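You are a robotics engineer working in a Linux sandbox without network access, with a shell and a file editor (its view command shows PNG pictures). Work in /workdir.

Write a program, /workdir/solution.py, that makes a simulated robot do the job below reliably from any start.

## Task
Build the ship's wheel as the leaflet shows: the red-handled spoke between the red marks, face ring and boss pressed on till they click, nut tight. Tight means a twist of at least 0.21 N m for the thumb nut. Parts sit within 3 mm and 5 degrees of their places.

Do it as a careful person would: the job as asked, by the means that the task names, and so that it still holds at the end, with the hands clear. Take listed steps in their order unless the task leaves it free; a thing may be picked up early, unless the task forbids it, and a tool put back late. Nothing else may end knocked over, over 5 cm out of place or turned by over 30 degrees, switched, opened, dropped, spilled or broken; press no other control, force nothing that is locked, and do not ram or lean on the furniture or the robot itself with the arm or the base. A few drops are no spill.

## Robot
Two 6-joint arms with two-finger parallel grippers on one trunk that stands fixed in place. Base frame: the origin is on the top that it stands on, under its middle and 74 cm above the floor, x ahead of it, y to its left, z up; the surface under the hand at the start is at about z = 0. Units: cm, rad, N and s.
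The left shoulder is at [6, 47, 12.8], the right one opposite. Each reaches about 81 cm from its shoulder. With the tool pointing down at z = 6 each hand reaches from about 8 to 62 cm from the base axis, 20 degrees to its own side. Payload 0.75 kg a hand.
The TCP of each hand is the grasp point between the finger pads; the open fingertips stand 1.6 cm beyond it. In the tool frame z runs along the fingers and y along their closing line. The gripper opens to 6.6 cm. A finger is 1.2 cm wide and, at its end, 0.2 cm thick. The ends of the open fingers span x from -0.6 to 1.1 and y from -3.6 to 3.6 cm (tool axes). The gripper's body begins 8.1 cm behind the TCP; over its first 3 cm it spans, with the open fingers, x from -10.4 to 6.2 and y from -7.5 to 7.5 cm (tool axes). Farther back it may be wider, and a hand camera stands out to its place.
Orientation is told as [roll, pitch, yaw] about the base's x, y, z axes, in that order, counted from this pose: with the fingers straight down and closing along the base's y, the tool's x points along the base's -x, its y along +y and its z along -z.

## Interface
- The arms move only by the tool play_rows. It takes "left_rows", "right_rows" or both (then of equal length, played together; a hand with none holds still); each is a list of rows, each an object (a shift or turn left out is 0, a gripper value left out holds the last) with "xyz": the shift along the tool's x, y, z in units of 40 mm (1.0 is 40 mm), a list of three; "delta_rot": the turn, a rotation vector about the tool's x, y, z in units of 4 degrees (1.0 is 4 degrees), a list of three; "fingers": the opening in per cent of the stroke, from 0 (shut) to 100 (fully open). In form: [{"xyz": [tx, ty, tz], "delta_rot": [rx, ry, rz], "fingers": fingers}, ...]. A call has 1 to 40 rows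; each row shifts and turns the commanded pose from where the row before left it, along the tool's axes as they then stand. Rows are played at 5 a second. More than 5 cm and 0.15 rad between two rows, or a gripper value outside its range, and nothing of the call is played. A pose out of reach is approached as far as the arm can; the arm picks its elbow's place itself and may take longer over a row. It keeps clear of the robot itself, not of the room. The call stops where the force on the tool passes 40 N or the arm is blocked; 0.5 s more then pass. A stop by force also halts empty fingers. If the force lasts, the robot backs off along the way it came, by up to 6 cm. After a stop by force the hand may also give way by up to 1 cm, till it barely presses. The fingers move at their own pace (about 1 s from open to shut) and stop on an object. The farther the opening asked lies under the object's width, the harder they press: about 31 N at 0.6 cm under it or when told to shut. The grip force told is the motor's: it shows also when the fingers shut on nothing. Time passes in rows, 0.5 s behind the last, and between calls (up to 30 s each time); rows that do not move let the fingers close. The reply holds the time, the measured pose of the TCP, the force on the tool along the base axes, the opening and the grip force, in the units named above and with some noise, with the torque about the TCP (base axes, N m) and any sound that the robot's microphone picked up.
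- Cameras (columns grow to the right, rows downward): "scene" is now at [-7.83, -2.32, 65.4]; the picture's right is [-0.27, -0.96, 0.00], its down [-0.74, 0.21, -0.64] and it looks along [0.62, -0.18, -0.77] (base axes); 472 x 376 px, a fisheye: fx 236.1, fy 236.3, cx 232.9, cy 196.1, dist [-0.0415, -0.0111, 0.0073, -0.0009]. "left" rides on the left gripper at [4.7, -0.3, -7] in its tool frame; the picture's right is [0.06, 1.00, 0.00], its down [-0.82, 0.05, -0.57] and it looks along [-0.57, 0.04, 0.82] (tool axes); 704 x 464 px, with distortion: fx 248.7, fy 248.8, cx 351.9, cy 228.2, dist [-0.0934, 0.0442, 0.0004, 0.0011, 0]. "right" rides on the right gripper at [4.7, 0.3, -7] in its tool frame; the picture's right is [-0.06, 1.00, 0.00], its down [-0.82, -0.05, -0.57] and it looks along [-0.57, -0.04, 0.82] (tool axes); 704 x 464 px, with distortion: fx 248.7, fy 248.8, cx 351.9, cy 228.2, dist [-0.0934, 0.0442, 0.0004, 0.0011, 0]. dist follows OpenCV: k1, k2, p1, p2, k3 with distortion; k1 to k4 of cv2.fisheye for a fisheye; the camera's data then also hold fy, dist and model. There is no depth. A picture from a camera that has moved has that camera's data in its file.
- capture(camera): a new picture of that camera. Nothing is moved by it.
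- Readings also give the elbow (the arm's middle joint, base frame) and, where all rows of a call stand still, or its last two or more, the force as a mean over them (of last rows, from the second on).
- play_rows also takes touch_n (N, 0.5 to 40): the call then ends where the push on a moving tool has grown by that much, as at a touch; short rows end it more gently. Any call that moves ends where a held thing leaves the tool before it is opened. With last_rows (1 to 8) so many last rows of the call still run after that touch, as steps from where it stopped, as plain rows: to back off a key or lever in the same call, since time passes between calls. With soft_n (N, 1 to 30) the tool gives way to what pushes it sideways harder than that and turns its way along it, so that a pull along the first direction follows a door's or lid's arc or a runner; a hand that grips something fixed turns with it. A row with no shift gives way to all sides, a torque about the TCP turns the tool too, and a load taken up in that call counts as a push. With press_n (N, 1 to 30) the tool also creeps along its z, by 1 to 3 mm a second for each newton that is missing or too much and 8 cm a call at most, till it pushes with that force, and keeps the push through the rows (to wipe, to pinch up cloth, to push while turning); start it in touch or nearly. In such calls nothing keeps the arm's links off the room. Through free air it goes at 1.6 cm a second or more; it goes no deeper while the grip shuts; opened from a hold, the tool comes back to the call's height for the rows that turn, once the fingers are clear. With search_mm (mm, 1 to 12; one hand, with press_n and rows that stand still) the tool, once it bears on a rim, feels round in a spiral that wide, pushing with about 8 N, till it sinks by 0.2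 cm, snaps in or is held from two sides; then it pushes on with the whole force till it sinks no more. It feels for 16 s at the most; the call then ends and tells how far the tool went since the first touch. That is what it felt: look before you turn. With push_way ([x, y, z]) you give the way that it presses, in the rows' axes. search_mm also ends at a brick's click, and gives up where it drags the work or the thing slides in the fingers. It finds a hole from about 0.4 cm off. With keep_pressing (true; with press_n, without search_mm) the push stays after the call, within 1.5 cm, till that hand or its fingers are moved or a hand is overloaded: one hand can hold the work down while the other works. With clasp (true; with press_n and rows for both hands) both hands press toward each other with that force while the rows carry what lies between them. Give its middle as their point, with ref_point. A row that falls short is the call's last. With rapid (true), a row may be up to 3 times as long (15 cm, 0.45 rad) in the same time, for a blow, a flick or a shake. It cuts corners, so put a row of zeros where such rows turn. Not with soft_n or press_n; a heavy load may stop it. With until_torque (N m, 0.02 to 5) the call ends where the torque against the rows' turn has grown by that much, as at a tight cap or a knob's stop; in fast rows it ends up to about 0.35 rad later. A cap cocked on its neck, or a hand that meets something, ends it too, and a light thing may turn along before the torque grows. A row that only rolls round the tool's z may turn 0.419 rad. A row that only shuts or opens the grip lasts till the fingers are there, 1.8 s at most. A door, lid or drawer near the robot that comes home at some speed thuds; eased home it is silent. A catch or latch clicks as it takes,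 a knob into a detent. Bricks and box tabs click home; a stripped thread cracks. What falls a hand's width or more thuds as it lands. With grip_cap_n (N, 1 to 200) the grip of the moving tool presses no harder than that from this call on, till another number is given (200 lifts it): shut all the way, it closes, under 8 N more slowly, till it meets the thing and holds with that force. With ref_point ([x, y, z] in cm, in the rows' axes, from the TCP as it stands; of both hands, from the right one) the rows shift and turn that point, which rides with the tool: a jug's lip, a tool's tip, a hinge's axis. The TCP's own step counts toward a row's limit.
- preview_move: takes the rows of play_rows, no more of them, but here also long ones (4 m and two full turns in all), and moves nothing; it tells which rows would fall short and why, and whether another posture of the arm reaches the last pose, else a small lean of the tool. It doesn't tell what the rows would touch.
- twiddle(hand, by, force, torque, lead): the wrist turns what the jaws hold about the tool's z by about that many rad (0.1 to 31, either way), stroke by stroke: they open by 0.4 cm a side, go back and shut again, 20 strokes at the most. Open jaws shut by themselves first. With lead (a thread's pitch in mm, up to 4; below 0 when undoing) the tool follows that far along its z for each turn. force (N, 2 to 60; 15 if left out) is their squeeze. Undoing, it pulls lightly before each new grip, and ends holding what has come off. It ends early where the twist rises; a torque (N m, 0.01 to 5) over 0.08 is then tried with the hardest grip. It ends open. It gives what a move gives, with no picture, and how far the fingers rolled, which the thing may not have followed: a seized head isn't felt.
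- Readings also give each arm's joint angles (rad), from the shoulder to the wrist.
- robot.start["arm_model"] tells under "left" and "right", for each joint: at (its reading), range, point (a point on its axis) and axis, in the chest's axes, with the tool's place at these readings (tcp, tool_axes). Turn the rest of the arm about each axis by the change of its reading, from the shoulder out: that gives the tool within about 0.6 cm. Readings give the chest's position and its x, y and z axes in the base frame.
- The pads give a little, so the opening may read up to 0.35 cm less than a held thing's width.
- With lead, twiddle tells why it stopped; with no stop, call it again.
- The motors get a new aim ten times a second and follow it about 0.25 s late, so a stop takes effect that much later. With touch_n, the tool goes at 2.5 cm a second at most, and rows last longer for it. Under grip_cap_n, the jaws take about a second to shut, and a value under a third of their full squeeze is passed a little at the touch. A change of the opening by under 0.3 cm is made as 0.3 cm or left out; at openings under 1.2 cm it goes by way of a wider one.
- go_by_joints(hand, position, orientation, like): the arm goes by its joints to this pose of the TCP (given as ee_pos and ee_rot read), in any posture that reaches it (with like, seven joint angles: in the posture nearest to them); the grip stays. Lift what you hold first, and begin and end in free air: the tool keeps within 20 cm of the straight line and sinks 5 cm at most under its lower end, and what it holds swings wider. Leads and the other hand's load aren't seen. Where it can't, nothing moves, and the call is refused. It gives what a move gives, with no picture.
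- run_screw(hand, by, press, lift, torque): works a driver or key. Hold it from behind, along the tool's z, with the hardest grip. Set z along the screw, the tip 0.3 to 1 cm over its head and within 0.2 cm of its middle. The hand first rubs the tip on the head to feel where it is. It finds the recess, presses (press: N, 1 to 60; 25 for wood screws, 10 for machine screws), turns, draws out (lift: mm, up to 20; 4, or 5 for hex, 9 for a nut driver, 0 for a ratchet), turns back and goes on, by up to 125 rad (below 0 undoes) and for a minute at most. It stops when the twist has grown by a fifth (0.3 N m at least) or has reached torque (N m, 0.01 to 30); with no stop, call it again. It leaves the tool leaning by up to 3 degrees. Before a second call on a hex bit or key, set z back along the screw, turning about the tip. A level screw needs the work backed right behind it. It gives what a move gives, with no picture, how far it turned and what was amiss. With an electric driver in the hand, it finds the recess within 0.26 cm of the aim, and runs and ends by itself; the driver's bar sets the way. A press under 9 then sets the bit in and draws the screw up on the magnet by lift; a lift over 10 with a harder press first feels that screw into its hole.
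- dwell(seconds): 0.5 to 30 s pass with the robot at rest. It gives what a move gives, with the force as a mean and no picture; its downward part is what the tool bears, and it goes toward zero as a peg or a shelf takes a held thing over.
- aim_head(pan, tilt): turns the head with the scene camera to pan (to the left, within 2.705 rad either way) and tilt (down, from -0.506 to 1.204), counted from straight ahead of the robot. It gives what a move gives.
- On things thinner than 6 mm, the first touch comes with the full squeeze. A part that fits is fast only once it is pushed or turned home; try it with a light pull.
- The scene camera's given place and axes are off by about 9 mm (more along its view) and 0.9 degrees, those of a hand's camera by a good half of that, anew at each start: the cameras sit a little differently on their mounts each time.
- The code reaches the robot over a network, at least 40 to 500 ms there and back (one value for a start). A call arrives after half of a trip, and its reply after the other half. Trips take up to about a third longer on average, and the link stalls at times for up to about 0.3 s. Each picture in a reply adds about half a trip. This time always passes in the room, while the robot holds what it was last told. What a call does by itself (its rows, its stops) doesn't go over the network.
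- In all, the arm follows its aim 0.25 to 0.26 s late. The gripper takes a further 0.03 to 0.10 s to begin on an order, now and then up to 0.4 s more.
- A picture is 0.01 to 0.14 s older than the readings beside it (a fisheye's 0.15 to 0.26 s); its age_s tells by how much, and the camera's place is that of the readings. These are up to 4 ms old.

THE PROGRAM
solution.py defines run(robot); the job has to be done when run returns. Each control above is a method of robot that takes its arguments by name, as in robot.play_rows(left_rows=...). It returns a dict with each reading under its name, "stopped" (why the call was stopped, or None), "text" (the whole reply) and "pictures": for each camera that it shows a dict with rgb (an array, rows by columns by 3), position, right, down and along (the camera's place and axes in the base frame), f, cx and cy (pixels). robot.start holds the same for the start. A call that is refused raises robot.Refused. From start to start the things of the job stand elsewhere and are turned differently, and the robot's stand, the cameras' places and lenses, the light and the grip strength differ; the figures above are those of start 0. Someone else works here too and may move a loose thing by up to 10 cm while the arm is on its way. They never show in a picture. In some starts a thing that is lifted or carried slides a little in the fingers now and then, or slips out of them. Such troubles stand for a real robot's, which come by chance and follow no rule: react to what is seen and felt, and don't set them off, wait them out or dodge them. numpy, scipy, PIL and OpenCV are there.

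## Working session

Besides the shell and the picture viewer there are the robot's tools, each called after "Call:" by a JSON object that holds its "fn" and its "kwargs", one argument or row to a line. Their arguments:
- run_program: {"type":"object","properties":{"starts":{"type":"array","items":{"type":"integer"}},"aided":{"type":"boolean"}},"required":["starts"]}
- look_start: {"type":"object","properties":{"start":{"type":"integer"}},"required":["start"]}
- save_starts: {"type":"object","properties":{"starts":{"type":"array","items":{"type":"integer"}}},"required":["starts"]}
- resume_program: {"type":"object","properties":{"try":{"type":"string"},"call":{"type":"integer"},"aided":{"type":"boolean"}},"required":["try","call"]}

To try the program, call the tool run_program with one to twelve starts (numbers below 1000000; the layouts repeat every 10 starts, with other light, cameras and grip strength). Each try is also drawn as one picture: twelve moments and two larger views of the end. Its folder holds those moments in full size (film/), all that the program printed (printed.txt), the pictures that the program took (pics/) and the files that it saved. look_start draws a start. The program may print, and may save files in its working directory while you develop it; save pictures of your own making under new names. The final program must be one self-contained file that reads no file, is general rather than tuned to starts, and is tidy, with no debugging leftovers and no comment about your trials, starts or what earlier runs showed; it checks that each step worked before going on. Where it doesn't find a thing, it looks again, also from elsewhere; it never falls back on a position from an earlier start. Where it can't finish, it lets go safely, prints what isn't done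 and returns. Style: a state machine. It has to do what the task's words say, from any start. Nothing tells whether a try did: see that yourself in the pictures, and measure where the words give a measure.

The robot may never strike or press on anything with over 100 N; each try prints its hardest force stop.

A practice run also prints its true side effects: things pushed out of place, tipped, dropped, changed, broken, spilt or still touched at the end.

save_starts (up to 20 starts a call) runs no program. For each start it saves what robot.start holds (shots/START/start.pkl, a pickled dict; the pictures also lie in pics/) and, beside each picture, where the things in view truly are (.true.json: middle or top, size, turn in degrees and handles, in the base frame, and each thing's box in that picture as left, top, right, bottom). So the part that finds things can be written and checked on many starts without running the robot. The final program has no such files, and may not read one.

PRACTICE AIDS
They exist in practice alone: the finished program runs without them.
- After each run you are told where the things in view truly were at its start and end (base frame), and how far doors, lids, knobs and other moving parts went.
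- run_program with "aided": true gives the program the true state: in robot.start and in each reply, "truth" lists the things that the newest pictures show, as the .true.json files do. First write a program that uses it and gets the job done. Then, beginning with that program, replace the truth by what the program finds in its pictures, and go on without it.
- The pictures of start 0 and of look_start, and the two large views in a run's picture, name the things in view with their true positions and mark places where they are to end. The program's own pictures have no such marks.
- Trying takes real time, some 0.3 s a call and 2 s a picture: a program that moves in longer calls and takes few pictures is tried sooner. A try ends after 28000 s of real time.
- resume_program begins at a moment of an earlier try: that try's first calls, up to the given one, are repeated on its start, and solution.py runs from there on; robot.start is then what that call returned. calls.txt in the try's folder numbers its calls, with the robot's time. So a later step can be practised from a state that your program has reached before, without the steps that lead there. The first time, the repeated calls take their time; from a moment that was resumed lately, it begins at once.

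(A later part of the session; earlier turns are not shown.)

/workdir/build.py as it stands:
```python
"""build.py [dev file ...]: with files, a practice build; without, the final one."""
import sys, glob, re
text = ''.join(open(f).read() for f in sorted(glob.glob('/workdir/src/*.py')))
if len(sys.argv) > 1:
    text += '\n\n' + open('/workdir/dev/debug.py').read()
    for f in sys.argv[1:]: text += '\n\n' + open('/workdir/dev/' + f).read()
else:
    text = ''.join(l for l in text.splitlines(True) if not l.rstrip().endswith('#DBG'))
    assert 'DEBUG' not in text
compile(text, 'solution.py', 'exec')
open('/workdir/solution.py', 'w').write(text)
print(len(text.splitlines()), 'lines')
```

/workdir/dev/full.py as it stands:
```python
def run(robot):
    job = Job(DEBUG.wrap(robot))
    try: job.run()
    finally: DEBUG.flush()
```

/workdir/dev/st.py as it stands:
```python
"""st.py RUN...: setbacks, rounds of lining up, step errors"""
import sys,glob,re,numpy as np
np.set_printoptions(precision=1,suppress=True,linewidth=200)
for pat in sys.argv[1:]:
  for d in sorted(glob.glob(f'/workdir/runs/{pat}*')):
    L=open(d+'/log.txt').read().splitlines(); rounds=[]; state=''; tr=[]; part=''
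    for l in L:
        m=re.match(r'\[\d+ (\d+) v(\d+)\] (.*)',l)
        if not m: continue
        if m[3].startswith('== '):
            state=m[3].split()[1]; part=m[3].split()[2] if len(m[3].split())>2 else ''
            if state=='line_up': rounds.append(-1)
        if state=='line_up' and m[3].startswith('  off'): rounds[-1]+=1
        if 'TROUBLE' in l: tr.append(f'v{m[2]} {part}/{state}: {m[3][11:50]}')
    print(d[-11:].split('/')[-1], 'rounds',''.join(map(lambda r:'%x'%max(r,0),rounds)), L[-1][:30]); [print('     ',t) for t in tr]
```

Call:
{"fn": "resume_program", "kwargs": {
  "try": "025_start44",
  "call": 1,
  "aided": true
}}

```text
start 44: the program ran to its end; ended at 1190 s after 924 calls; force stops 0; side effects: none; picture: runs/028_start44/film.png
truly, at the start (base frame, cm): wheel back middle [25.2, 8.2, 3.1], turned 86.0 degrees; red handled spoke middle [30.3, 31.1, 2.3], turned -90.0 degrees; spoke middle [30.3, 27.3, 2.3], turned -90.0 degrees; spoke middle [30.3, 23.5, 2.3], turned -90.0 degrees; spoke middle [30.4, 50.1, 2.3], turned -90.0 degrees; spoke middle [30.4, 46.3, 2.3], turned -90.0 degrees; spoke middle [30.4, 42.5, 2.3], turned -90.0 degrees; spoke middle [30.3, 38.7, 2.3], turned -90.0 degrees; spoke middle [30.3, 34.9, 2.3], turned -90.0 degrees; hub plate middle [32.1, -21.4, 1.4], turned -82.0 degrees; face ring middle [32.1, -21.4, 2.2], turned -82.0 degrees; thumb nut middle [39.6, -38.9, 1.4], turned 140.0 degrees; red boss middle [32.0, -38.7, 1.8], turned 98.0 degrees; wheel parts board middle [32.7, -25.3, 0.8], turned -82.0 degrees; wheel parts board middle [29.8, 36.9, 1.3], turned -90.0 degrees; leaflet middle [60.3, 5.8, 13.3], turned -93.0 degrees
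truly, at the end (base frame, cm): wheel back middle [18.2, 10.9, 3.1], turned 87.0 degrees; red handled spoke middle [10.3, 11.3, 2.6], turned 87.0 degrees; spoke middle [12.9, 16.7, 2.6], turned 42.0 degrees; spoke middle [18.6, 18.7, 2.6], turned -3.0 degrees; spoke middle [26.0, 10.5, 2.6], turned -93.0 degrees; spoke middle [23.4, 5.0, 2.6], turned -138.0 degrees; spoke middle [17.8, 3.0, 2.6], turned 177.0 degrees; spoke middle [12.3, 5.6, 2.6], turned 132.0 degrees; spoke middle [24.0, 16.1, 2.6], turned -48.0 degrees; hub plate middle [18.2, 10.8, 3.9], turned -54.0 degrees; face ring middle [18.2, 10.9, 4.0], turned -93.0 degrees; thumb nut middle [18.2, 10.9, 4.8], turned 139.0 degrees; red boss middle [18.2, 10.9, 6.3], turned 157.0 degrees; wheel parts board middle [29.8, 36.8, 1.3], turned -90.0 degrees; wheel parts board middle [32.7, -25.3, 0.8], turned -82.0 degrees
['stopped', 'text', 'time', 'left_ee_pos', 'left_ee_rot', 'left_ft_force', 'left_moment', 'left_opening', 'left_grip_force', 'left_joint angles', 'left_elbow', 'right_ee_pos', 'right_ee_rot', 'right_ft_force', 'right_moment', 'right_opening', 'right_grip_force', 'right_joint angles', 'right_elbow', 'chest position', 'chest axes', 'head pan, tilt', 'truth', 'pictures', 'arm_model'] []
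Setback with the red-handled spoke: the sightings of the wheel don't agree.
The wheel is built.
```

```bash
cd /workdir && python3 build.py full.py
```

```text
1761 lines
```

Call:
{"fn": "run_program", "kwargs": {
  "starts": [50,51,52,53,54,55,56,57,58,59,60,61],
  "aided": true
}}

```text
start 50: the program ran to its end; ended at 1062 s after 907 calls; force stops 0; side effects: none; picture: runs/029_start50/film.png
truly, at the start (base frame, cm): wheel back middle [21.1, -0.9, 3.1], turned 152.0 degrees; red handled spoke middle [30.1, 30.9, 2.3], turned -87.0 degrees; spoke middle [30.3, 27.1, 2.3], turned -87.0 degrees; spoke middle [30.5, 23.3, 2.3], turned -87.0 degrees; spoke middle [29.2, 49.8, 2.3], turned -87.0 degrees; spoke middle [29.4, 46.1, 2.3], turned -87.0 degrees; spoke middle [29.5, 42.3, 2.3], turned -87.0 degrees; spoke middle [29.7, 38.5, 2.3], turned -87.0 degrees; spoke middle [29.9, 34.7, 2.3], turned -87.0 degrees; hub plate middle [28.6, -31.7, 1.4], turned -88.0 degrees; face ring middle [27.1, -30.9, 2.2], turned 16.0 degrees; thumb nut middle [33.8, -47.0, 1.4], turned -88.0 degrees; red boss middle [24.9, -49.0, 1.8], turned 179.0 degrees; wheel parts board middle [28.8, -35.7, 0.8], turned -88.0 degrees; leaflet middle [55.0, -2.3, 13.3], turned -91.0 degrees; wheel parts board middle [29.3, 36.6, 1.3], turned -87.0 degrees
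truly, at the end (base frame, cm): wheel back middle [21.0, -1.3, 3.1], turned 152.0 degrees; red handled spoke middle [17.3, -8.2, 2.6], turned 152.0 degrees; spoke middle [14.1, 2.5, 2.6], turned 62.0 degrees; spoke middle [13.4, -3.5, 2.6], turned 106.0 degrees; spoke middle [28.5, 1.0, 2.6], turned -73.0 degrees; spoke middle [23.3, -8.7, 2.6], turned -163.0 degrees; spoke middle [27.9, -4.9, 2.6], turned -118.0 degrees; spoke middle [24.8, 5.7, 2.6], turned -29.0 degrees; spoke middle [18.8, 6.4, 2.6], turned 16.0 degrees; hub plate middle [21.0, -1.3, 3.9], turned -85.0 degrees; face ring middle [21.0, -1.3, 4.0], turned -28.0 degrees; thumb nut middle [21.0, -1.3, 4.8], turned -115.0 degrees; red boss middle [21.0, -1.3, 6.3], turned -149.0 degrees; wheel parts board middle [28.8, -35.7, 0.8], turned -88.0 degrees; wheel parts board middle [29.3, 36.5, 1.3], turned -87.0 degrees; leaflet middle [55.0, -2.3, 13.3], turned -91.0 degrees
truly, parts that move: left small pail handle turns from 0 (shut) to 266 (open) degrees: -0 at the start, -0 to -0 on the way, -0 at the end
The wheel is built.

start 51: the program ran to its end; ended at 1416 s after 914 calls; force stops 0; side effects: none; picture: runs/029_start51/film.png
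truly, at the start (base frame, cm): wheel back middle [24.8, 1.0, 3.1], turned 76.0 degrees; red handled spoke middle [37.0, 30.9, 2.3], turned -91.0 degrees; spoke middle [37.0, 27.1, 2.3], turned -91.0 degrees; spoke middle [36.9, 23.3, 2.3], turned -91.0 degrees; spoke middle [37.4, 49.9, 2.3], turned -91.0 degrees; spoke middle [37.3, 46.1, 2.3], turned -91.0 degrees; spoke middle [37.3, 42.3, 2.3], turned -91.0 degrees; spoke middle [37.2, 38.5, 2.3], turned -91.0 degrees; spoke middle [37.1, 34.7, 2.3], turned -91.0 degrees; hub plate middle [31.7, -29.7, 1.4], turned -92.0 degrees; face ring middle [31.7, -29.7, 2.2], turned -92.0 degrees; thumb nut middle [35.6, -46.4, 1.4], turned 76.0 degrees; red boss middle [28.2, -45.6, 1.8], turned -32.0 degrees; leaflet middle [58.9, -8.4, 13.3], turned -86.0 degrees; wheel parts board middle [31.6, -33.7, 0.8], turned -92.0 degrees; wheel parts board middle [36.6, 36.7, 1.3], turned -91.0 degrees
truly, at the end (base frame, cm): wheel back middle [24.7, 0.7, 3.1], turned 76.0 degrees; red handled spoke middle [17.1, 2.6, 2.6], turned 76.0 degrees; spoke middle [31.5, 4.8, 2.6], turned -58.0 degrees; spoke middle [20.7, 7.5, 2.6], turned 31.0 degrees; spoke middle [26.6, 8.4, 2.6], turned -14.0 degrees; spoke middle [18.0, -3.4, 2.6], turned 122.0 degrees; spoke middle [22.9, -6.8, 2.6], turned 167.0 degrees; spoke middle [28.8, -6.0, 2.6], turned -148.0 degrees; spoke middle [32.3, -1.2, 2.6], turned -104.0 degrees; hub plate middle [24.7, 0.7, 3.9], turned -73.0 degrees; face ring middle [24.7, 0.7, 4.0], turned -103.0 degrees; thumb nut middle [24.7, 0.7, 4.8], turned 66.0 degrees; red boss middle [24.7, 0.7, 6.3], turned -14.0 degrees; wheel parts board middle [31.6, -33.7, 0.8], turned -92.0 degrees; wheel parts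 board middle [36.6, 36.7, 1.3], turned -91.0 degrees; leaflet middle [58.9, -8.4, 13.3], turned -86.0 degrees
truly, parts that move: left small pail handle turns from 0 (shut) to 266 (open) degrees: -0 at the start, -0 to -0 on the way, -0 at the end
The wheel is built.

start 52: the program ran to its end; ended at 1104 s after 900 calls; force stops 0; side effects: none; picture: runs/029_start52/film.png
truly, at the start (base frame, cm): wheel back middle [29.7, 1.7, 3.1], turned -31.0 degrees; red handled spoke middle [35.9, 30.9, 2.3], turned -93.0 degrees; spoke middle [35.7, 27.1, 2.3], turned -93.0 degrees; spoke middle [35.5, 23.3, 2.3], turned -93.0 degrees; spoke middle [36.9, 49.9, 2.3], turned -93.0 degrees; spoke middle [36.7, 46.1, 2.3], turned -93.0 degrees; spoke middle [36.5, 42.3, 2.3], turned -93.0 degrees; spoke middle [36.3, 38.5, 2.3], turned -93.0 degrees; spoke middle [36.1, 34.7, 2.3], turned -93.0 degrees; hub plate middle [29.5, -29.3, 1.4], turned -76.0 degrees; face ring middle [29.5, -29.3, 2.2], turned -76.0 degrees; thumb nut middle [37.7, -43.3, 1.4], turned -76.0 degrees; red boss middle [29.0, -45.5, 1.8], turned -76.0 degrees; wheel parts board middle [30.5, -33.2, 0.8], turned -76.0 degrees; leaflet middle [60.4, 3.5, 13.3], turned -91.0 degrees; wheel parts board middle [35.6, 36.7, 1.3], turned -93.0 degrees
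truly, at the end (base frame, cm): wheel back middle [29.6, 1.7, 3.1], turned -31.0 degrees; red handled spoke middle [33.6, 8.4, 2.6], turned -31.0 degrees; spoke middle [37.1, 3.6, 2.6], turned -76.0 degrees; spoke middle [31.5, -5.9, 2.6], turned -166.0 degrees; spoke middle [36.3, -2.4, 2.6], turned -121.0 degrees; spoke middle [27.7, 9.4, 2.6], turned 14.0 degrees; spoke middle [22.0, -0.1, 2.6], turned 104.0 degrees; spoke middle [22.9, 5.8, 2.6], turned 59.0 degrees; spoke middle [25.5, -4.9, 2.6], turned 149.0 degrees; hub plate middle [29.6, 1.8, 3.9], turned -107.0 degrees; face ring middle [29.6, 1.7, 4.0], turned -121.0 degrees; thumb nut middle [29.6, 1.7, 4.8], turned -101.0 degrees; red boss middle [29.6, 1.7, 6.3], turned -77.0 degrees; wheel parts board middle [30.5, -33.2, 0.8], turned -76.0 degrees; wheel parts board middle [35.6, 36.7, 1.3], turned -93.0 degrees
truly, parts that move: left small pail handle turns from 0 (shut) to 266 (open) degrees: -0 at the start, -0 to -0 on the way, -0 at the end
The wheel is built.

start 53: the program ran to its end; ended at 1376 s after 969 calls; force stops 0; side effects: none; picture: runs/029_start53/film.png
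truly, at the start (base frame, cm): wheel back middle [24.2, 0.2, 3.1], turned 138.0 degrees; red handled spoke middle [34.7, 27.6, 2.3], turned -81.0 degrees; spoke middle [35.2, 23.8, 2.3], turned -81.0 degrees; spoke middle [35.8, 20.0, 2.3], turned -81.0 degrees; spoke middle [31.8, 46.3, 2.3], turned -81.0 degrees; spoke middle [32.4, 42.6, 2.3], turned -81.0 degrees; spoke middle [33.0, 38.8, 2.3], turned -81.0 degrees; spoke middle [33.5, 35.1, 2.3], turned -81.0 degrees; spoke middle [34.1, 31.3, 2.3], turned -81.0 degrees; hub plate middle [20.1, -49.1, 1.4], turned 93.0 degrees; face ring middle [30.7, -27.6, 2.2], turned 91.0 degrees; thumb nut middle [35.2, -46.1, 1.4], turned -92.0 degrees; red boss middle [26.2, -45.8, 1.8], turned -92.0 degrees; wheel parts board middle [31.1, -34.5, 0.8], turned -92.0 degrees; leaflet middle [61.2, 8.3, 13.3], turned -91.0 degrees; wheel parts board middle [33.3, 33.2, 1.3], turned -81.0 degrees
truly, at the end (base frame, cm): wheel back middle [24.2, -0.1, 3.1], turned 138.0 degrees; red handled spoke middle [18.9, -6.0, 2.6], turned 138.0 degrees; spoke middle [23.7, 7.7, 2.6], turned 3.0 degrees; spoke middle [18.3, 5.1, 2.6], turned 48.0 degrees; spoke middle [24.6, -8.0, 2.6], turned -177.0 degrees; spoke middle [30.1, -5.3, 2.6], turned -131.0 degrees; spoke middle [32.0, 0.4, 2.6], turned -87.0 degrees; spoke middle [29.4, 5.8, 2.6], turned -42.0 degrees; spoke middle [16.2, -0.6, 2.6], turned 93.0 degrees; hub plate middle [24.2, -0.2, 3.9], turned 111.0 degrees; face ring middle [24.2, -0.1, 4.0], turned 48.0 degrees; thumb nut middle [24.2, -0.1, 4.8], turned -107.0 degrees; red boss middle [24.2, -0.1, 6.3], turned -74.0 degrees; wheel parts board middle [31.1, -34.5, 0.8], turned -92.0 degrees; wheel parts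 board middle [33.3, 33.2, 1.3], turned -81.0 degrees; leaflet middle [61.2, 8.3, 13.3], turned -91.0 degrees
Setback with the red-handled spoke: the sightings of the wheel don't agree.
The wheel is built.

start 54: the program ran to its end; ended at 1108 s after 896 calls; force stops 0; side effects: none; picture: runs/029_start54/film.png
truly, at the start (base frame, cm): wheel back middle [25.2, 8.2, 3.1], turned 86.0 degrees; red handled spoke middle [30.3, 31.1, 2.3], turned -90.0 degrees; spoke middle [30.3, 27.3, 2.3], turned -90.0 degrees; spoke middle [30.3, 23.5, 2.3], turned -90.0 degrees; spoke middle [30.4, 50.1, 2.3], turned -90.0 degrees; spoke middle [30.4, 46.3, 2.3], turned -90.0 degrees; spoke middle [30.4, 42.5, 2.3], turned -90.0 degrees; spoke middle [30.3, 38.7, 2.3], turned -90.0 degrees; spoke middle [30.3, 34.9, 2.3], turned -90.0 degrees; hub plate middle [32.1, -21.4, 1.4], turned -82.0 degrees; face ring middle [32.1, -21.4, 2.2], turned -82.0 degrees; thumb nut middle [39.6, -38.9, 1.4], turned 140.0 degrees; red boss middle [32.0, -38.7, 1.8], turned 98.0 degrees; wheel parts board middle [32.7, -25.3, 0.8], turned -82.0 degrees; wheel parts board middle [29.8, 36.9, 1.3], turned -90.0 degrees; leaflet middle [60.3, 5.8, 13.3], turned -93.0 degrees
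truly, at the end (base frame, cm): wheel back middle [25.1, 8.0, 3.1], turned 86.0 degrees; red handled spoke middle [17.2, 8.7, 2.6], turned 86.0 degrees; spoke middle [25.6, 15.9, 2.6], turned -3.0 degrees; spoke middle [19.9, 14.1, 2.6], turned 41.0 degrees; spoke middle [32.8, 7.5, 2.6], turned -94.0 degrees; spoke middle [30.1, 2.1, 2.6], turned -139.0 degrees; spoke middle [19.1, 3.0, 2.6], turned 131.0 degrees; spoke middle [24.4, 0.1, 2.6], turned 175.0 degrees; spoke middle [31.0, 13.2, 2.6], turned -50.0 degrees; hub plate middle [25.0, 8.1, 3.9], turned -87.0 degrees; face ring middle [25.1, 8.0, 4.0], turned -94.0 degrees; thumb nut middle [25.1, 8.0, 4.8], turned 104.0 degrees; red boss middle [25.1, 8.0, 6.3], turned 126.0 degrees; wheel parts board middle [29.8, 36.9, 1.3], turned -90.0 degrees; wheel parts board middle [32.7, -25.3, 0.8], turned -82.0 degrees
The wheel is built.

start 55: the program ran to its end; ended at 1085 s after 892 calls; force stops 0; side effects: none; picture: runs/029_start55/film.png
truly, at the start (base frame, cm): wheel back middle [29.9, -0.3, 3.1], turned 161.0 degrees; red handled spoke middle [35.7, 29.0, 2.3], turned -98.0 degrees; spoke middle [35.2, 25.3, 2.3], turned -98.0 degrees; spoke middle [34.7, 21.5, 2.3], turned -98.0 degrees; spoke middle [38.2, 47.9, 2.3], turned -98.0 degrees; spoke middle [37.7, 44.1, 2.3], turned -98.0 degrees; spoke middle [37.2, 40.3, 2.3], turned -98.0 degrees; spoke middle [36.7, 36.6, 2.3], turned -98.0 degrees; spoke middle [36.2, 32.8, 2.3], turned -98.0 degrees; hub plate middle [41.1, -17.8, 1.2], turned 7.0 degrees; face ring middle [28.1, -32.5, 2.2], turned -178.0 degrees; thumb nut middle [34.6, -45.0, 1.4], turned -86.0 degrees; red boss middle [25.6, -45.6, 1.8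], turned -86.0 degrees; wheel parts board middle [29.4, -33.8, 0.8], turned -86.0 degrees; wheel parts board middle [35.9, 34.9, 1.3], turned -98.0 degrees; leaflet middle [61.0, 1.5, 13.3], turned -90.0 degrees
truly, at the end (base frame, cm): wheel back middle [29.8, -0.6, 3.1], turned 161.0 degrees; red handled spoke middle [27.3, -8.0, 2.6], turned 161.0 degrees; spoke middle [26.4, 6.5, 2.6], turned 26.0 degrees; spoke middle [22.3, 2.0, 2.6], turned 71.0 degrees; spoke middle [22.7, -4.1, 2.6], turned 116.0 degrees; spoke middle [33.3, -7.6, 2.6], turned -154.0 degrees; spoke middle [36.9, 2.9, 2.6], turned -63.0 degrees; spoke middle [37.3, -3.1, 2.6], turned -109.0 degrees; spoke middle [32.4, 6.9, 2.6], turned -19.0 degrees; hub plate middle [29.8, -0.6, 3.9], turned -101.0 degrees; face ring middle [29.8, -0.6, 4.0], turned 161.0 degrees; thumb nut middle [29.8, -0.6, 4.8], turned -103.0 degrees; red boss middle [29.8, -0.6, 6.3], turned -74.0 degrees; wheel parts board middle [29.4, -33.8, 0.8], turned -86.0 degrees; wheel parts board middle [35.9, 34.8, 1.3], turned -98.0 degrees
truly, parts that move: left small pail handle turns from 0 (shut) to 266 (open) degrees: -0 at the start, -0 to -0 on the way, -0 at the end
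The wheel is built.

start 56: the program ran to its end; ended at 1132 s after 922 calls; force stops 0; side effects: none; picture: runs/029_start56/film.png
truly, at the start (base frame, cm): wheel back middle [34.9, 1.8, 3.1], turned 157.0 degrees; red handled spoke middle [32.9, 30.3, 2.3], turned -89.0 degrees; spoke middle [32.9, 26.5, 2.3], turned -89.0 degrees; spoke middle [33.0, 22.7, 2.3], turned -89.0 degrees; spoke middle [32.7, 49.3, 2.3], turned -89.0 degrees; spoke middle [32.7, 45.5, 2.3], turned -89.0 degrees; spoke middle [32.8, 41.7, 2.3], turned -89.0 degrees; spoke middle [32.8, 37.9, 2.3], turned -89.0 degrees; spoke middle [32.9, 34.1, 2.3], turned -89.0 degrees; hub plate middle [31.0, -31.2, 1.4], turned -94.0 degrees; face ring middle [29.9, -28.4, 2.2], turned 170.0 degrees; thumb nut middle [34.5, -46.9, 1.4], turned -94.0 degrees; red boss middle [25.5, -46.3, 1.8], turned -94.0 degrees; wheel parts board middle [32.3, 36.1, 1.3], turned -89.0 degrees; leaflet middle [59.5, -1.5, 13.3], turned -90.0 degrees; wheel parts board middle [30.8, -35.1, 0.8], turned -94.0 degrees
truly, at the end (base frame, cm): wheel back middle [34.8, 1.7, 3.1], turned 157.0 degrees; red handled spoke middle [31.8, -5.5, 2.6], turned 157.0 degrees; spoke middle [42.2, 4.7, 2.6], turned -68.0 degrees; spoke middle [27.5, -1.1, 2.6], turned 112.0 degrees; spoke middle [37.8, -5.7, 2.6], turned -158.0 degrees; spoke middle [42.1, -1.4, 2.6], turned -113.0 degrees; spoke middle [38.0, 9.1, 2.6], turned -23.0 degrees; spoke middle [31.9, 9.1, 2.6], turned 22.0 degrees; spoke middle [27.7, 4.8, 2.6], turned 67.0 degrees; hub plate middle [34.8, 1.7, 3.9], turned -87.0 degrees; face ring middle [34.8, 1.7, 4.0], turned 156.0 degrees; thumb nut middle [34.8, 1.7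, 4.8], turned -99.0 degrees; red boss middle [34.8, 1.7, 6.3], turned -89.0 degrees; wheel parts board middle [30.8, -35.1, 0.8], turned -94.0 degrees; wheel parts board middle [32.3, 35.9, 1.3], turned -89.0 degrees
Setback with the boss: it is not where it was.
The wheel is built.

start 57: the program ran to its end; ended at 1162 s after 895 calls; force stops 0; side effects: none; picture: runs/029_start57/film.png
truly, at the start (base frame, cm): wheel back middle [26.4, 1.5, 3.1], turned -19.0 degrees; red handled spoke middle [27.7, 32.4, 2.3], turned -98.0 degrees; spoke middle [27.2, 28.6, 2.3], turned -98.0 degrees; spoke middle [26.6, 24.9, 2.3], turned -98.0 degrees; spoke middle [30.4, 51.2, 2.3], turned -98.0 degrees; spoke middle [29.9, 47.4, 2.3], turned -98.0 degrees; spoke middle [29.3, 43.7, 2.3], turned -98.0 degrees; spoke middle [28.8, 39.9, 2.3], turned -98.0 degrees; spoke middle [28.3, 36.1, 2.3], turned -98.0 degrees; hub plate middle [23.7, -44.7, 1.4], turned 66.0 degrees; face ring middle [34.3, -27.2, 2.2], turned -87.0 degrees; thumb nut middle [39.7, -42.4, 1.4], turned -87.0 degrees; red boss middle [32.1, -41.2, 1.8], turned -132.0 degrees; wheel parts board middle [34.6, -31.2, 0.8], turned -87.0 degrees; leaflet middle [60.1, 1.2, 13.3], turned -91.0 degrees; wheel parts board middle [28.0, 38.2, 1.3], turned -98.0 degrees
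truly, at the end (base frame, cm): wheel back middle [26.3, 1.1, 3.1], turned -19.0 degrees; red handled spoke middle [28.9, 8.5, 2.6], turned -20.0 degrees; spoke middle [33.7, -1.5, 2.6], turned -109.0 degrees; spoke middle [33.3, 4.6, 2.6], turned -64.0 degrees; spoke middle [19.2, -2.4, 2.6], turned 116.0 degrees; spoke middle [22.9, 8.2, 2.6], turned 26.0 degrees; spoke middle [18.9, 3.6, 2.6], turned 71.0 degrees; spoke middle [23.7, -6.3, 2.6], turned 161.0 degrees; spoke middle [29.7, -6.0, 2.6], turned -155.0 degrees; hub plate middle [26.2, 1.1, 3.9], turned 81.0 degrees; face ring middle [26.3, 1.1, 4.0], turned -20.0 degrees; thumb nut middle [26.3, 1.1, 4.8], turned -133.0 degrees; red boss middle [26.3, 1.1, 6.3], turned -122.0 degrees; wheel parts board middle [28.0, 38.1, 1.3], turned -98.0 degrees; wheel parts board middle [34.6, -31.2, 0.8], turned -87.0 degrees
truly, parts that move: left small pail handle turns from 0 (shut) to 266 (open) degrees: -0 at the start, -0 to -0 on the way, -0 at the end
The wheel is built.

start 58: the program ran to its end; ended at 1224 s after 951 calls; force stops 0; side effects: none; picture: runs/029_start58/film.png
truly, at the start (base frame, cm): wheel back middle [32.4, 2.8, 3.1], turned -35.0 degrees; red handled spoke middle [30.0, 30.1, 2.3], turned -100.0 degrees; spoke middle [29.4, 26.3, 2.3], turned -100.0 degrees; spoke middle [28.7, 22.6, 2.3], turned -100.0 degrees; spoke middle [33.4, 48.8, 2.3], turned -100.0 degrees; spoke middle [32.7, 45.0, 2.3], turned -100.0 degrees; spoke middle [32.0, 41.3, 2.3], turned -100.0 degrees; spoke middle [31.4, 37.5, 2.3], turned -100.0 degrees; spoke middle [30.7, 33.8, 2.3], turned -100.0 degrees; hub plate middle [30.9, -33.2, 1.4], turned -88.0 degrees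; face ring middle [30.1, -28.7, 2.2], turned 74.0 degrees; thumb nut middle [35.9, -48.6, 1.4], turned -88.0 degrees; red boss middle [26.3, -47.2, 1.8], turned -174.0 degrees; leaflet middle [59.4, 2.6, 13.3], turned -94.0 degrees; wheel parts board middle [31.0, -37.2, 0.8], turned -88.0 degrees; wheel parts board middle [30.5, 35.9, 1.3], turned -100.0 degrees
truly, at the end (base frame, cm): wheel back middle [32.4, 2.7, 3.1], turned -35.0 degrees; red handled spoke middle [37.0, 9.2, 2.6], turned -35.0 degrees; spoke middle [40.1, 4.1, 2.6], turned -80.0 degrees; spoke middle [38.8, -1.8, 2.6], turned -125.0 degrees; spoke middle [31.1, 10.5, 2.6], turned 10.0 degrees; spoke middle [26.0, 7.3, 2.6], turned 54.0 degrees; spoke middle [24.7, 1.5, 2.6], turned 100.0 degrees; spoke middle [28.0, -3.7, 2.6], turned 145.0 degrees; spoke middle [33.8, -5.1, 2.6], turned -170.0 degrees; hub plate middle [32.5, 2.8, 3.9], turned -60.0 degrees; face ring middle [32.4, 2.7, 4.0], turned 55.0 degrees; thumb nut middle [32.4, 2.7, 4.8], turned -66.0 degrees; red boss middle [32.4, 2.7, 6.3], turned -117.0 degrees; wheel parts board middle [30.5, 35.8, 1.3], turned -100.0 degrees; wheel parts board middle [31.0, -37.2, 0.8], turned -88.0 degrees
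The wheel is built.

start 59: the program ran to its end; ended at 1134 s after 907 calls; force stops 0; side effects: none; picture: runs/029_start59/film.png
truly, at the start (base frame, cm): wheel back middle [25.5, 0.2, 3.1], turned 33.0 degrees; red handled spoke middle [29.8, 32.6, 2.3], turned -102.0 degrees; spoke middle [29.0, 28.8, 2.3], turned -102.0 degrees; spoke middle [28.2, 25.1, 2.3], turned -102.0 degrees; spoke middle [33.7, 51.1, 2.3], turned -102.0 degrees; spoke middle [32.9, 47.4, 2.3], turned -102.0 degrees; spoke middle [32.2, 43.7, 2.3], turned -102.0 degrees; spoke middle [31.4, 40.0, 2.3], turned -102.0 degrees; spoke middle [30.6, 36.3, 2.3], turned -102.0 degrees; hub plate middle [29.2, -32.1, 1.4], turned -89.0 degrees; face ring middle [28.7, -33.0, 2.2], turned -3.0 degrees; thumb nut middle [34.0, -47.6, 1.4], turned -89.0 degrees; red boss middle [25.0, -47.7, 1.8], turned -89.0 degrees; leaflet middle [59.9, 7.2, 13.3], turned -87.0 degrees; wheel parts board middle [29.3, -36.1, 0.8], turned -89.0 degrees; wheel parts board middle [30.4, 38.3, 1.3], turned -102.0 degrees
truly, at the end (base frame, cm): wheel back middle [25.5, 0.2, 3.1], turned 33.0 degrees; red handled spoke middle [21.2, 6.8, 2.6], turned 33.0 degrees; spoke middle [32.1, 4.5, 2.6], turned -57.0 degrees; spoke middle [27.2, 7.8, 2.6], turned -12.0 degrees; spoke middle [29.7, -6.4, 2.6], turned -147.0 degrees; spoke middle [23.9, -7.5, 2.6], turned 168.0 degrees; spoke middle [17.8, 1.8, 2.6], turned 78.0 degrees; spoke middle [18.9, -4.1, 2.6], turned 123.0 degrees; spoke middle [33.2, -1.4, 2.6], turned -102.0 degrees; hub plate middle [25.5, 0.2, 3.9], turned -86.0 degrees; face ring middle [25.5, 0.2, 4.0], turned -57.0 degrees; thumb nut middle [25.5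, 0.2, 4.8], turned -76.0 degrees; red boss middle [25.5, 0.2, 6.3], turned -55.0 degrees; wheel parts board middle [29.3, -36.1, 0.8], turned -89.0 degrees; wheel parts board middle [30.4, 38.3, 1.3], turned -102.0 degrees; leaflet middle [59.9, 7.2, 13.3], turned -87.0 degrees
truly, parts that move: left small pail handle turns from 0 (shut) to 266 (open) degrees: -0 at the start, -0 to -0 on the way, -0 at the end
The wheel is built.

start 60: the program ran to its end; ended at 1344 s after 922 calls; force stops 0; side effects: none; picture: runs/029_start60/film.png
truly, at the start (base frame, cm): wheel back middle [21.1, -0.9, 3.1], turned 152.0 degrees; red handled spoke middle [30.1, 30.9, 2.3], turned -87.0 degrees; spoke middle [30.3, 27.1, 2.3], turned -87.0 degrees; spoke middle [30.5, 23.3, 2.3], turned -87.0 degrees; spoke middle [29.2, 49.8, 2.3], turned -87.0 degrees; spoke middle [29.4, 46.1, 2.3], turned -87.0 degrees; spoke middle [29.5, 42.3, 2.3], turned -87.0 degrees; spoke middle [29.7, 38.5, 2.3], turned -87.0 degrees; spoke middle [29.9, 34.7, 2.3], turned -87.0 degrees; hub plate middle [28.6, -31.7, 1.4], turned -88.0 degrees; face ring middle [27.1, -30.9, 2.2], turned 16.0 degrees; thumb nut middle [33.8, -47.0, 1.4], turned -88.0 degrees; red boss middle [24.9, -49.0, 1.8], turned 179.0 degrees; wheel parts board middle [28.8, -35.7, 0.8], turned -88.0 degrees; leaflet middle [55.0, -2.3, 13.3], turned -91.0 degrees; wheel parts board middle [29.3, 36.6, 1.3], turned -87.0 degrees
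truly, at the end (base frame, cm): wheel back middle [21.1, -1.0, 3.1], turned 152.0 degrees; red handled spoke middle [17.3, -7.8, 2.6], turned 152.0 degrees; spoke middle [14.1, 2.7, 2.6], turned 62.0 degrees; spoke middle [13.4, -3.3, 2.6], turned 107.0 degrees; spoke middle [23.3, -8.6, 2.6], turned -163.0 degrees; spoke middle [28.0, -4.8, 2.6], turned -118.0 degrees; spoke middle [28.6, 1.3, 2.6], turned -73.0 degrees; spoke middle [24.8, 6.0, 2.6], turned -28.0 degrees; spoke middle [18.8, 6.5, 2.6], turned 16.0 degrees; hub plate middle [21.1, -1.1, 3.9], turned -85.0 degrees; face ring middle [21.1, -1.0, 4.0], turned -29.0 degrees; thumb nut middle [21.1, -1.0, 4.8], turned -97.0 degrees; red boss middle [21.1, -1.0, 6.3], turned -149.0 degrees; wheel parts board middle [28.8, -35.7, 0.8], turned -88.0 degrees; wheel parts board middle [29.3, 36.4, 1.3], turned -87.0 degrees; leaflet middle [55.0, -2.3, 13.3], turned -91.0 degrees
truly, parts that move: left small pail handle turns from 0 (shut) to 266 (open) degrees: -0 at the start, -0 to -0 on the way, -0 at the end
The wheel is built.

start 61: the program ran to its end; ended at 1234 s after 905 calls; force stops 0; side effects: none; picture: runs/029_start61/film.png
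truly, at the start (base frame, cm): wheel back middle [24.8, 1.0, 3.1], turned 76.0 degrees; red handled spoke middle [37.0, 30.9, 2.3], turned -91.0 degrees; spoke middle [37.0, 27.1, 2.3], turned -91.0 degrees; spoke middle [36.9, 23.3, 2.3], turned -91.0 degrees; spoke middle [37.4, 49.9, 2.3], turned -91.0 degrees; spoke middle [37.3, 46.1, 2.3], turned -91.0 degrees; spoke middle [37.3, 42.3, 2.3], turned -91.0 degrees; spoke middle [37.2, 38.5, 2.3], turned -91.0 degrees; spoke middle [37.1, 34.7, 2.3], turned -91.0 degrees; hub plate middle [31.7, -29.7, 1.4], turned -92.0 degrees; face ring middle [31.7, -29.7, 2.2], turned -92.0 degrees; thumb nut middle [35.6, -46.4, 1.4], turned 76.0 degrees; red boss middle [28.2, -45.6, 1.8], turned -32.0 degrees; wheel parts board middle [36.6, 36.7, 1.3], turned -91.0 degrees; leaflet middle [58.9, -8.4, 13.3], turned -86.0 degrees; wheel parts board middle [31.6, -33.7, 0.8], turned -92.0 degrees
truly, at the end (base frame, cm): wheel back middle [24.8, 1.0, 3.1], turned 76.0 degrees; red handled spoke middle [17.1, 2.8, 2.6], turned 77.0 degrees; spoke middle [20.7, 7.7, 2.6], turned 31.0 degrees; spoke middle [31.5, 5.1, 2.6], turned -59.0 degrees; spoke middle [26.7, 8.6, 2.6], turned -14.0 degrees; spoke middle [18.1, -3.1, 2.6], turned 122.0 degrees; spoke middle [22.9, -6.6, 2.6], turned 166.0 degrees; spoke middle [28.9, -5.7, 2.6], turned -149.0 degrees; spoke middle [32.3, -0.8, 2.6], turned -104.0 degrees; hub plate middle [24.7, 1.0, 3.9], turned -74.0 degrees; face ring middle [24.8, 1.0, 4.0], turned -104.0 degrees; thumb nut middle [24.8, 1.0, 4.8], turned 71.0 degrees; red boss middle [24.8, 1.0, 6.3], turned -28.0 degrees; wheel parts board middle [31.6, -33.7, 0.8], turned -92.0 degrees; wheel parts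 board middle [36.6, 36.7, 1.3], turned -91.0 degrees; leaflet middle [58.9, -8.4, 13.3], turned -86.0 degrees
truly, parts that move: left small pail handle turns from 0 (shut) to 266 (open) degrees: -0 at the start, -0 to -0 on the way, -0 at the end
The wheel is built.
```

```bash
cd /workdir; python3 dev/st.py 029 | cut -c1-160; grep -ho "'heard': '[^']*'" runs/029*/log.txt | sort | uniq -c; for r in runs/029*; do echo -n "$r "; awk '/\] == /{s=$5" "$6} /heard/{match($0,/heard.: .[a-z ,]*/); printf "%s:%s; ", s, substr($0,RSTART+9,RLENGTH-9)} /creep/{n++; m=$NF} END{print "creeps",n,"last Mz",m}' $r/log.txt; done; grep -B8 -A2 TROUBLE runs/029_start53/log.txt | cut -c1-200; grep -B8 -A6 TROUBLE runs/029_start56/log.txt | cut -c1-200
```

```text
029_start50 rounds 211212124212 [900 1054 v123] == finish boss
029_start51 rounds 131311123122 [907 1404 v122] == finish boss
029_start52 rounds 111114112121 [893 1095 v114] == finish boss
029_start53 rounds 251532122112 [962 1366 v134] == finish boss
      v12 red-handled/calibrate: the sightings of the wheel don't agree
029_start54 rounds 312221212223 [889 1098 v119] == finish boss
029_start55 rounds 111212112312 [885 1077 v116] == finish boss
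029_start56 rounds 111311113212 [915 1123 v119] == finish boss
      v112 boss/approach: it is not where it was
029_start57 rounds 311111132121 [888 1152 v116] == finish boss
029_start58 rounds 213111213132 [944 1214 v127] == finish boss
029_start59 rounds 111121111112 [900 1125 v117] == finish boss
029_start60 rounds 111232112313 [915 1334 v125] == finish boss
029_start61 rounds 121221211621 [898 1224 v122] == finish boss
     24 'heard': 'snap'
runs/029_start50 press_ring face:snap; lower boss:snap; creeps 5 last Mz 0.39]
runs/029_start51 press_ring face:snap; press_held_boss boss:snap; creeps 4 last Mz 0.38]
runs/029_start52 press_ring face:snap; press_held_boss boss:snap; creeps 9 last Mz 0.37]
runs/029_start53 press_ring face:snap; press_held_boss boss:snap; creeps 4 last Mz 0.37]
runs/029_start54 press_ring face:snap; press_held_boss boss:snap; creeps 10 last Mz 0.43]
runs/029_start55 press_ring face:snap; press_held_boss boss:snap; creeps 9 last Mz 0.38]
runs/029_start56 press_ring face:snap; press_held_boss boss:snap; creeps 10 last Mz 0.37]
runs/029_start57 press_ring face:snap; press_held_boss boss:snap; creeps 7 last Mz 0.39]
runs/029_start58 press_ring face:snap; lower boss:snap; creeps 12 last Mz 0.38]
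runs/029_start59 press_ring face:snap; press_held_boss boss:snap; creeps 7 last Mz 0.39]
runs/029_start60 press_ring face:snap; press_held_boss boss:snap; creeps 4 last Mz 0.37]
runs/029_start61 press_ring face:snap; press_held_boss boss:snap; creeps 8 last Mz 0.4]
[44 68 v7] calibration right [ 0.001 -0.125  0.319 -0.943 -1.096 -0.222] [ 0.006  0.002 -0.042  0.     0.001  0.    24.726  0.016 -2.303] [0.014 0.021 0.04  0.002 0.002 0.001]
[44 68 v7] sighting right 0.892 [24.702  0.007 -0.027]
[44 68 v7] == calibrate red-handled spoke 12 right
[59 92 v10] calibration left [-0.     0.303  0.223 -2.324  1.754  0.555] [-0.    -0.     0.002 -0.     0.     0.    24.009  0.645 -2.273] [0. 0. 0. 0. 0. 0.]
[59 92 v10] sighting left 0.849 [24.009  0.644  0.001]
[64 101 v11] calibration left [-0.006  0.005  0.366 -2.128  1.987 -0.465] [-0.005 -0.011 -0.016 -0.003 -0.001 -0.    23.86   0.681 -2.291] [0.007 0.015 0.219 0.006 0.003 0.001]
[64 101 v11] sighting left 0.883 [23.868  0.688 -0.194]
[70 109 v12] calibration left [-0.007  0.111 -0.137 -2.092  2.328 -0.994] [ 0.01  -0.023 -0.031 -0.003  0.     0.    23.841  0.69  -2.299] [0.02  0.03  0.214 0.005 0.002 0.002]
[70 109 v12] !! TROUBLE the sightings of the wheel don't agree
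[71 109 v12]    truth [([24.2, 0.2, 3.1], 138.0, 0)]
[71 109 v12] == recover red-handled spoke 12 left
[844 1045 v110] == fasten thumb nut 2 right
[844 1045 v110] == find_part boss 1 right
[852 1055 v111] found [(1.0, [25.1, -47.4, 0.1])]
[852 1055 v111] == plan_grasp boss 1 right
[852 1055 v111] grasp right 0.439 [ 0.199  0.    -0.98 ] 0.0
[852 1055 v111] == approach boss 1 right
[859 1065 v112] lying 0.109 64 [ 25.033 -47.408   0.647] [-0.5 -0.4  5.1  0.   0.  -0. ]
[859 1065 v112]   about []
[859 1065 v112] !! TROUBLE it is not where it was
[860 1065 v112]    truth [([34.8, 1.7, 3.1], 157.0, 0), ([29.3, -41.7, 1.8], -96.0, 0)]
[860 1065 v112] == recover boss 1 right
[860 1065 v112] == find_part boss 1 right
[869 1075 v113] found [(1.0, [29.1, -42.4, -0.1])]
[869 1075 v113] == plan_grasp boss 1 right
[869 1075 v113] grasp right 0.437 [ 0.172  0.099 -0.98 ] 0.0
```

```bash
cd /workdir && n=$(grep -n "== screw_nut" runs/029_start57/log.txt | head -1 | sed 's/.*\[\([0-9]*\) .*/\1/'); m=$(grep "== check thumb" runs/029_start57/log.txt | tail -1 | sed 's/\[\([0-9]*\) .*/\1/'); awk -v a=$((m-34)) -v b=$m '$1>=a && $1<=b' runs/029_start57/mycalls.txt | cut -c1-230; grep "\] nut" runs/029_start57/log.txt | cut -c1-120
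```

```text
801 1032.0 go_by_joints {'hand': 'right'} [26.83, 0.2, 6.47] F [2.2, 4.1, 2.9] M [-0.14, 0.16, -0.04] 2.9 28.0 
802 1033.7 play_rows {'right_rows': 2} [26.84, 0.2, 6.47] F [-0.2, -0.6, -1.0] M [0.01, 0.01, -0.01] 4.78 0.0 
803 1037.6 play_rows {'right_rows': 16} [26.92, 0.29, 6.61] F [2.3, 7.0, 1.0] M [-0.19, 0.1, -0.01] 4.78 0.0 
804 1037.6 capture {'camera': 'right'} 
805 1038.9 go_by_joints {'hand': 'right'} [26.81, 0.19, 6.51] F [-0.2, -0.2, -0.5] M [0.16, -0.1, -0.03] 4.78 0.1 
806 1039.8 go_by_joints {'hand': 'right'} [26.7, 0.34, 6.69] F [2.2, 3.3, -0.2] M [-0.2, 0.04, 0.0] 4.78 0.2 
807 1040.7 go_by_joints {'hand': 'right'} [26.68, 0.35, 6.67] F [0.9, 1.7, -0.3] M [0.11, -0.04, -0.01] 4.78 0.2 
808 1041.6 go_by_joints {'hand': 'right'} [26.62, 0.18, 6.47] F [2.2, 6.4, 1.6] M [-0.18, 0.14, -0.05] 4.78 0.1 
809 1042.5 go_by_joints {'hand': 'right'} [26.61, 0.16, 6.43] F [-5.2, -10.0, -0.6] M [0.16, -0.09, -0.01] 4.78 0.0 
810 1043.4 go_by_joints {'hand': 'right'} [26.64, 0.26, 6.55] F [0.3, 0.1, -0.5] M [-0.17, 0.08, 0.01] 4.78 0.0 
811 1044.9 play_rows {'right_rows': 2} [26.68, 0.3, 6.57] F [-2.9, -6.0, -2.1] M [0.35, -0.02, 0.03] 2.84 28.0 
812 1046.2 play_rows {'right_rows': 3} [26.67, 0.31, 6.57] F [-3.1, -8.2, 3.5] M [0.37, -0.15, 0.02] 2.84 28.0 
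813 1053.2 play_rows {'right_rows': 32, 'until_torque': 0.12} [26.81, 0.23, 6.48] F [-1.0, -4.2, 1.9] M [0.26, -0.06, 0.06] 2.84 27.8 
814 1054.1 go_by_joints {'hand': 'right'} [26.81, 0.23, 6.47] F [-0.5, -0.7, 0.5] M [0.02, -0.23, 0.05] 2.84 28.4 
815 1055.4 play_rows {'right_rows': 2} [26.78, 0.25, 6.48] F [-0.4, -1.2, 0.2] M [0.05, -0.06, 0.01] 4.84 0.1 
816 1059.3 play_rows {'right_rows': 16} [26.83, 0.27, 6.46] F [1.0, -0.2, -1.3] M [0.12, 0.01, 0.0] 4.84 0.0 
817 1059.3 capture {'camera': 'right'} 
818 1060.6 go_by_joints {'hand': 'right'} [26.77, 0.23, 6.47] F [4.7, 8.8, -1.9] M [-0.08, -0.06, 0.0] 4.84 0.0 
819 1061.5 go_by_joints {'hand': 'right'} [26.73, 0.21, 6.46] F [5.7, 11.4, -0.9] M [-0.21, 0.07, 0.03] 4.84 0.1 
820 1063.0 play_rows {'right_rows': 2} [26.57, 0.23, 6.48] F [0.4, 1.2, -4.2] M [0.25, -0.1, -0.01] 2.87 27.7 
821 1064.2 play_rows {'right_rows': 3} [26.56, 0.23, 6.49] F [-1.2, -3.0, 3.8] M [0.28, -0.1, 0.0] 2.87 28.1 
822 1070.5 play_rows {'right_rows': 32, 'until_torque': 0.12} [26.82, 0.22, 6.35] F [0.1, 1.3, 1.0] M [0.04, 0.05, -0.15] 2.81 28.1 {'stopped': 'stopped in row 24 (right hand): the torque grew by the amount asked; the commanded po
823 1072.7 play_rows {'right_rows': 7} [26.81, 0.22, 6.35] F [2.1, 6.8, 19.9] M [-0.17, 0.01, -0.11] 2.81 27.9 
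824 1074.3 play_rows {'right_rows': 5} [26.81, 0.22, 6.34] F [-1.0, -5.7, 12.9] M [0.35, -0.06, 0.13] 2.81 28.3 
825 1076.0 play_rows {'right_rows': 5} [26.8, 0.22, 6.33] F [1.6, 2.4, 17.5] M [-0.12, 0.05, 0.19] 2.81 27.9 
826 1077.7 play_rows {'right_rows': 5} [26.81, 0.22, 6.33] F [-1.8, -5.8, 12.1] M [0.31, -0.06, 0.17] 2.81 27.8 
827 1079.3 play_rows {'right_rows': 5} [26.8, 0.21, 6.32] F [1.8, 1.6, 17.4] M [-0.1, 0.01, 0.26] 2.81 28.1 
828 1081.0 play_rows {'right_rows': 5} [26.8, 0.2, 6.3] F [-1.6, -7.4, 13.1] M [0.36, -0.04, 0.29] 2.81 28.1 
829 1082.7 play_rows {'right_rows': 5} [26.8, 0.2, 6.3] F [-3.0, -5.7, 12.2] M [0.33, -0.04, 0.33] 2.81 28.6 
830 1084.4 play_rows {'right_rows': 5} [26.79, 0.2, 6.27] F [2.2, 2.6, 20.4] M [-0.11, 0.17, 0.39] 2.81 28.1 
831 1085.3 go_by_joints {'hand': 'right'} [26.79, 0.19, 6.27] F [0.2, -0.2, 0.4] M [0.18, -0.1, 0.0] 2.81 27.8 
832 1086.6 play_rows {'right_rows': 2} [26.81, 0.24, 6.24] F [3.7, 7.5, 0.6] M [-0.17, 0.14, 0.04] 4.81 0.1 
833 1087.5 go_by_joints {'hand': 'right'} [26.83, 0.3, 6.39] F [-0.6, -0.3, -4.4] M [0.15, -0.1, -0.01] 4.81 0.0 
834 1088.4 go_by_joints {'hand': 'right'} [26.84, 0.25, 8.3] F [-0.2, 1.1, -4.7] M [0.15, -0.09, -0.03] 4.81 0.1 
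835 1089.3 go_by_joints {'hand': 'right'} [26.81, 0.2, 10.28] F [-0.2, 0.5, -3.6] M [0.18, -0.05, -0.05] 4.81 0.0 
[733 915 v100] nut 0.83 [ 0.   0.1  7.   0.  -0.  -0. ] T[0.0, 0.0, 5.6] -105/0
[746 934 v101] nut 0.894 [ 0.2 -0.4  5.8  0.1  0.1 -0. ] T[0.0, 0.0, 5.5] 5/0
[759 952 v102] nut 0.894 [ 0.2 -0.4  5.   0.1  0.1  0. ] T[0.0, 0.0, 5.4] 115/0
[768 968 v103] nut 0.787 [ 0.2 -0.4  3.9  0.1  0.   0. ] T[0.0, 0.0, 5.3] -135/0
[777 983 v104] nut 0.837 [ 0.1 -0.4  3.   0.1  0.   0. ] T[0.0, 0.0, 5.3] -26/0
[786 999 v105] nut 0.844 [ 0.2 -0.3  2.1  0.1  0.   0. ] T[0.0, 0.0, 5.2] 82/0
[795 1019 v106] nut 0.83 [ 0.2 -0.3  1.3  0.1  0.   0. ] T[0.0, 0.0, 5.1] -168/0
[804 1038 v107] nut 0.773 [ 0.1 -0.4  0.4  0.1  0.1  0. ] T[0.0, 0.0, 5.0] -60/0
[817 1059 v108] nut 0.83 [ 0.2 -0.3 -0.5  0.1  0.1  0. ] T[0.0, 0.0, 4.9] 48/0
```

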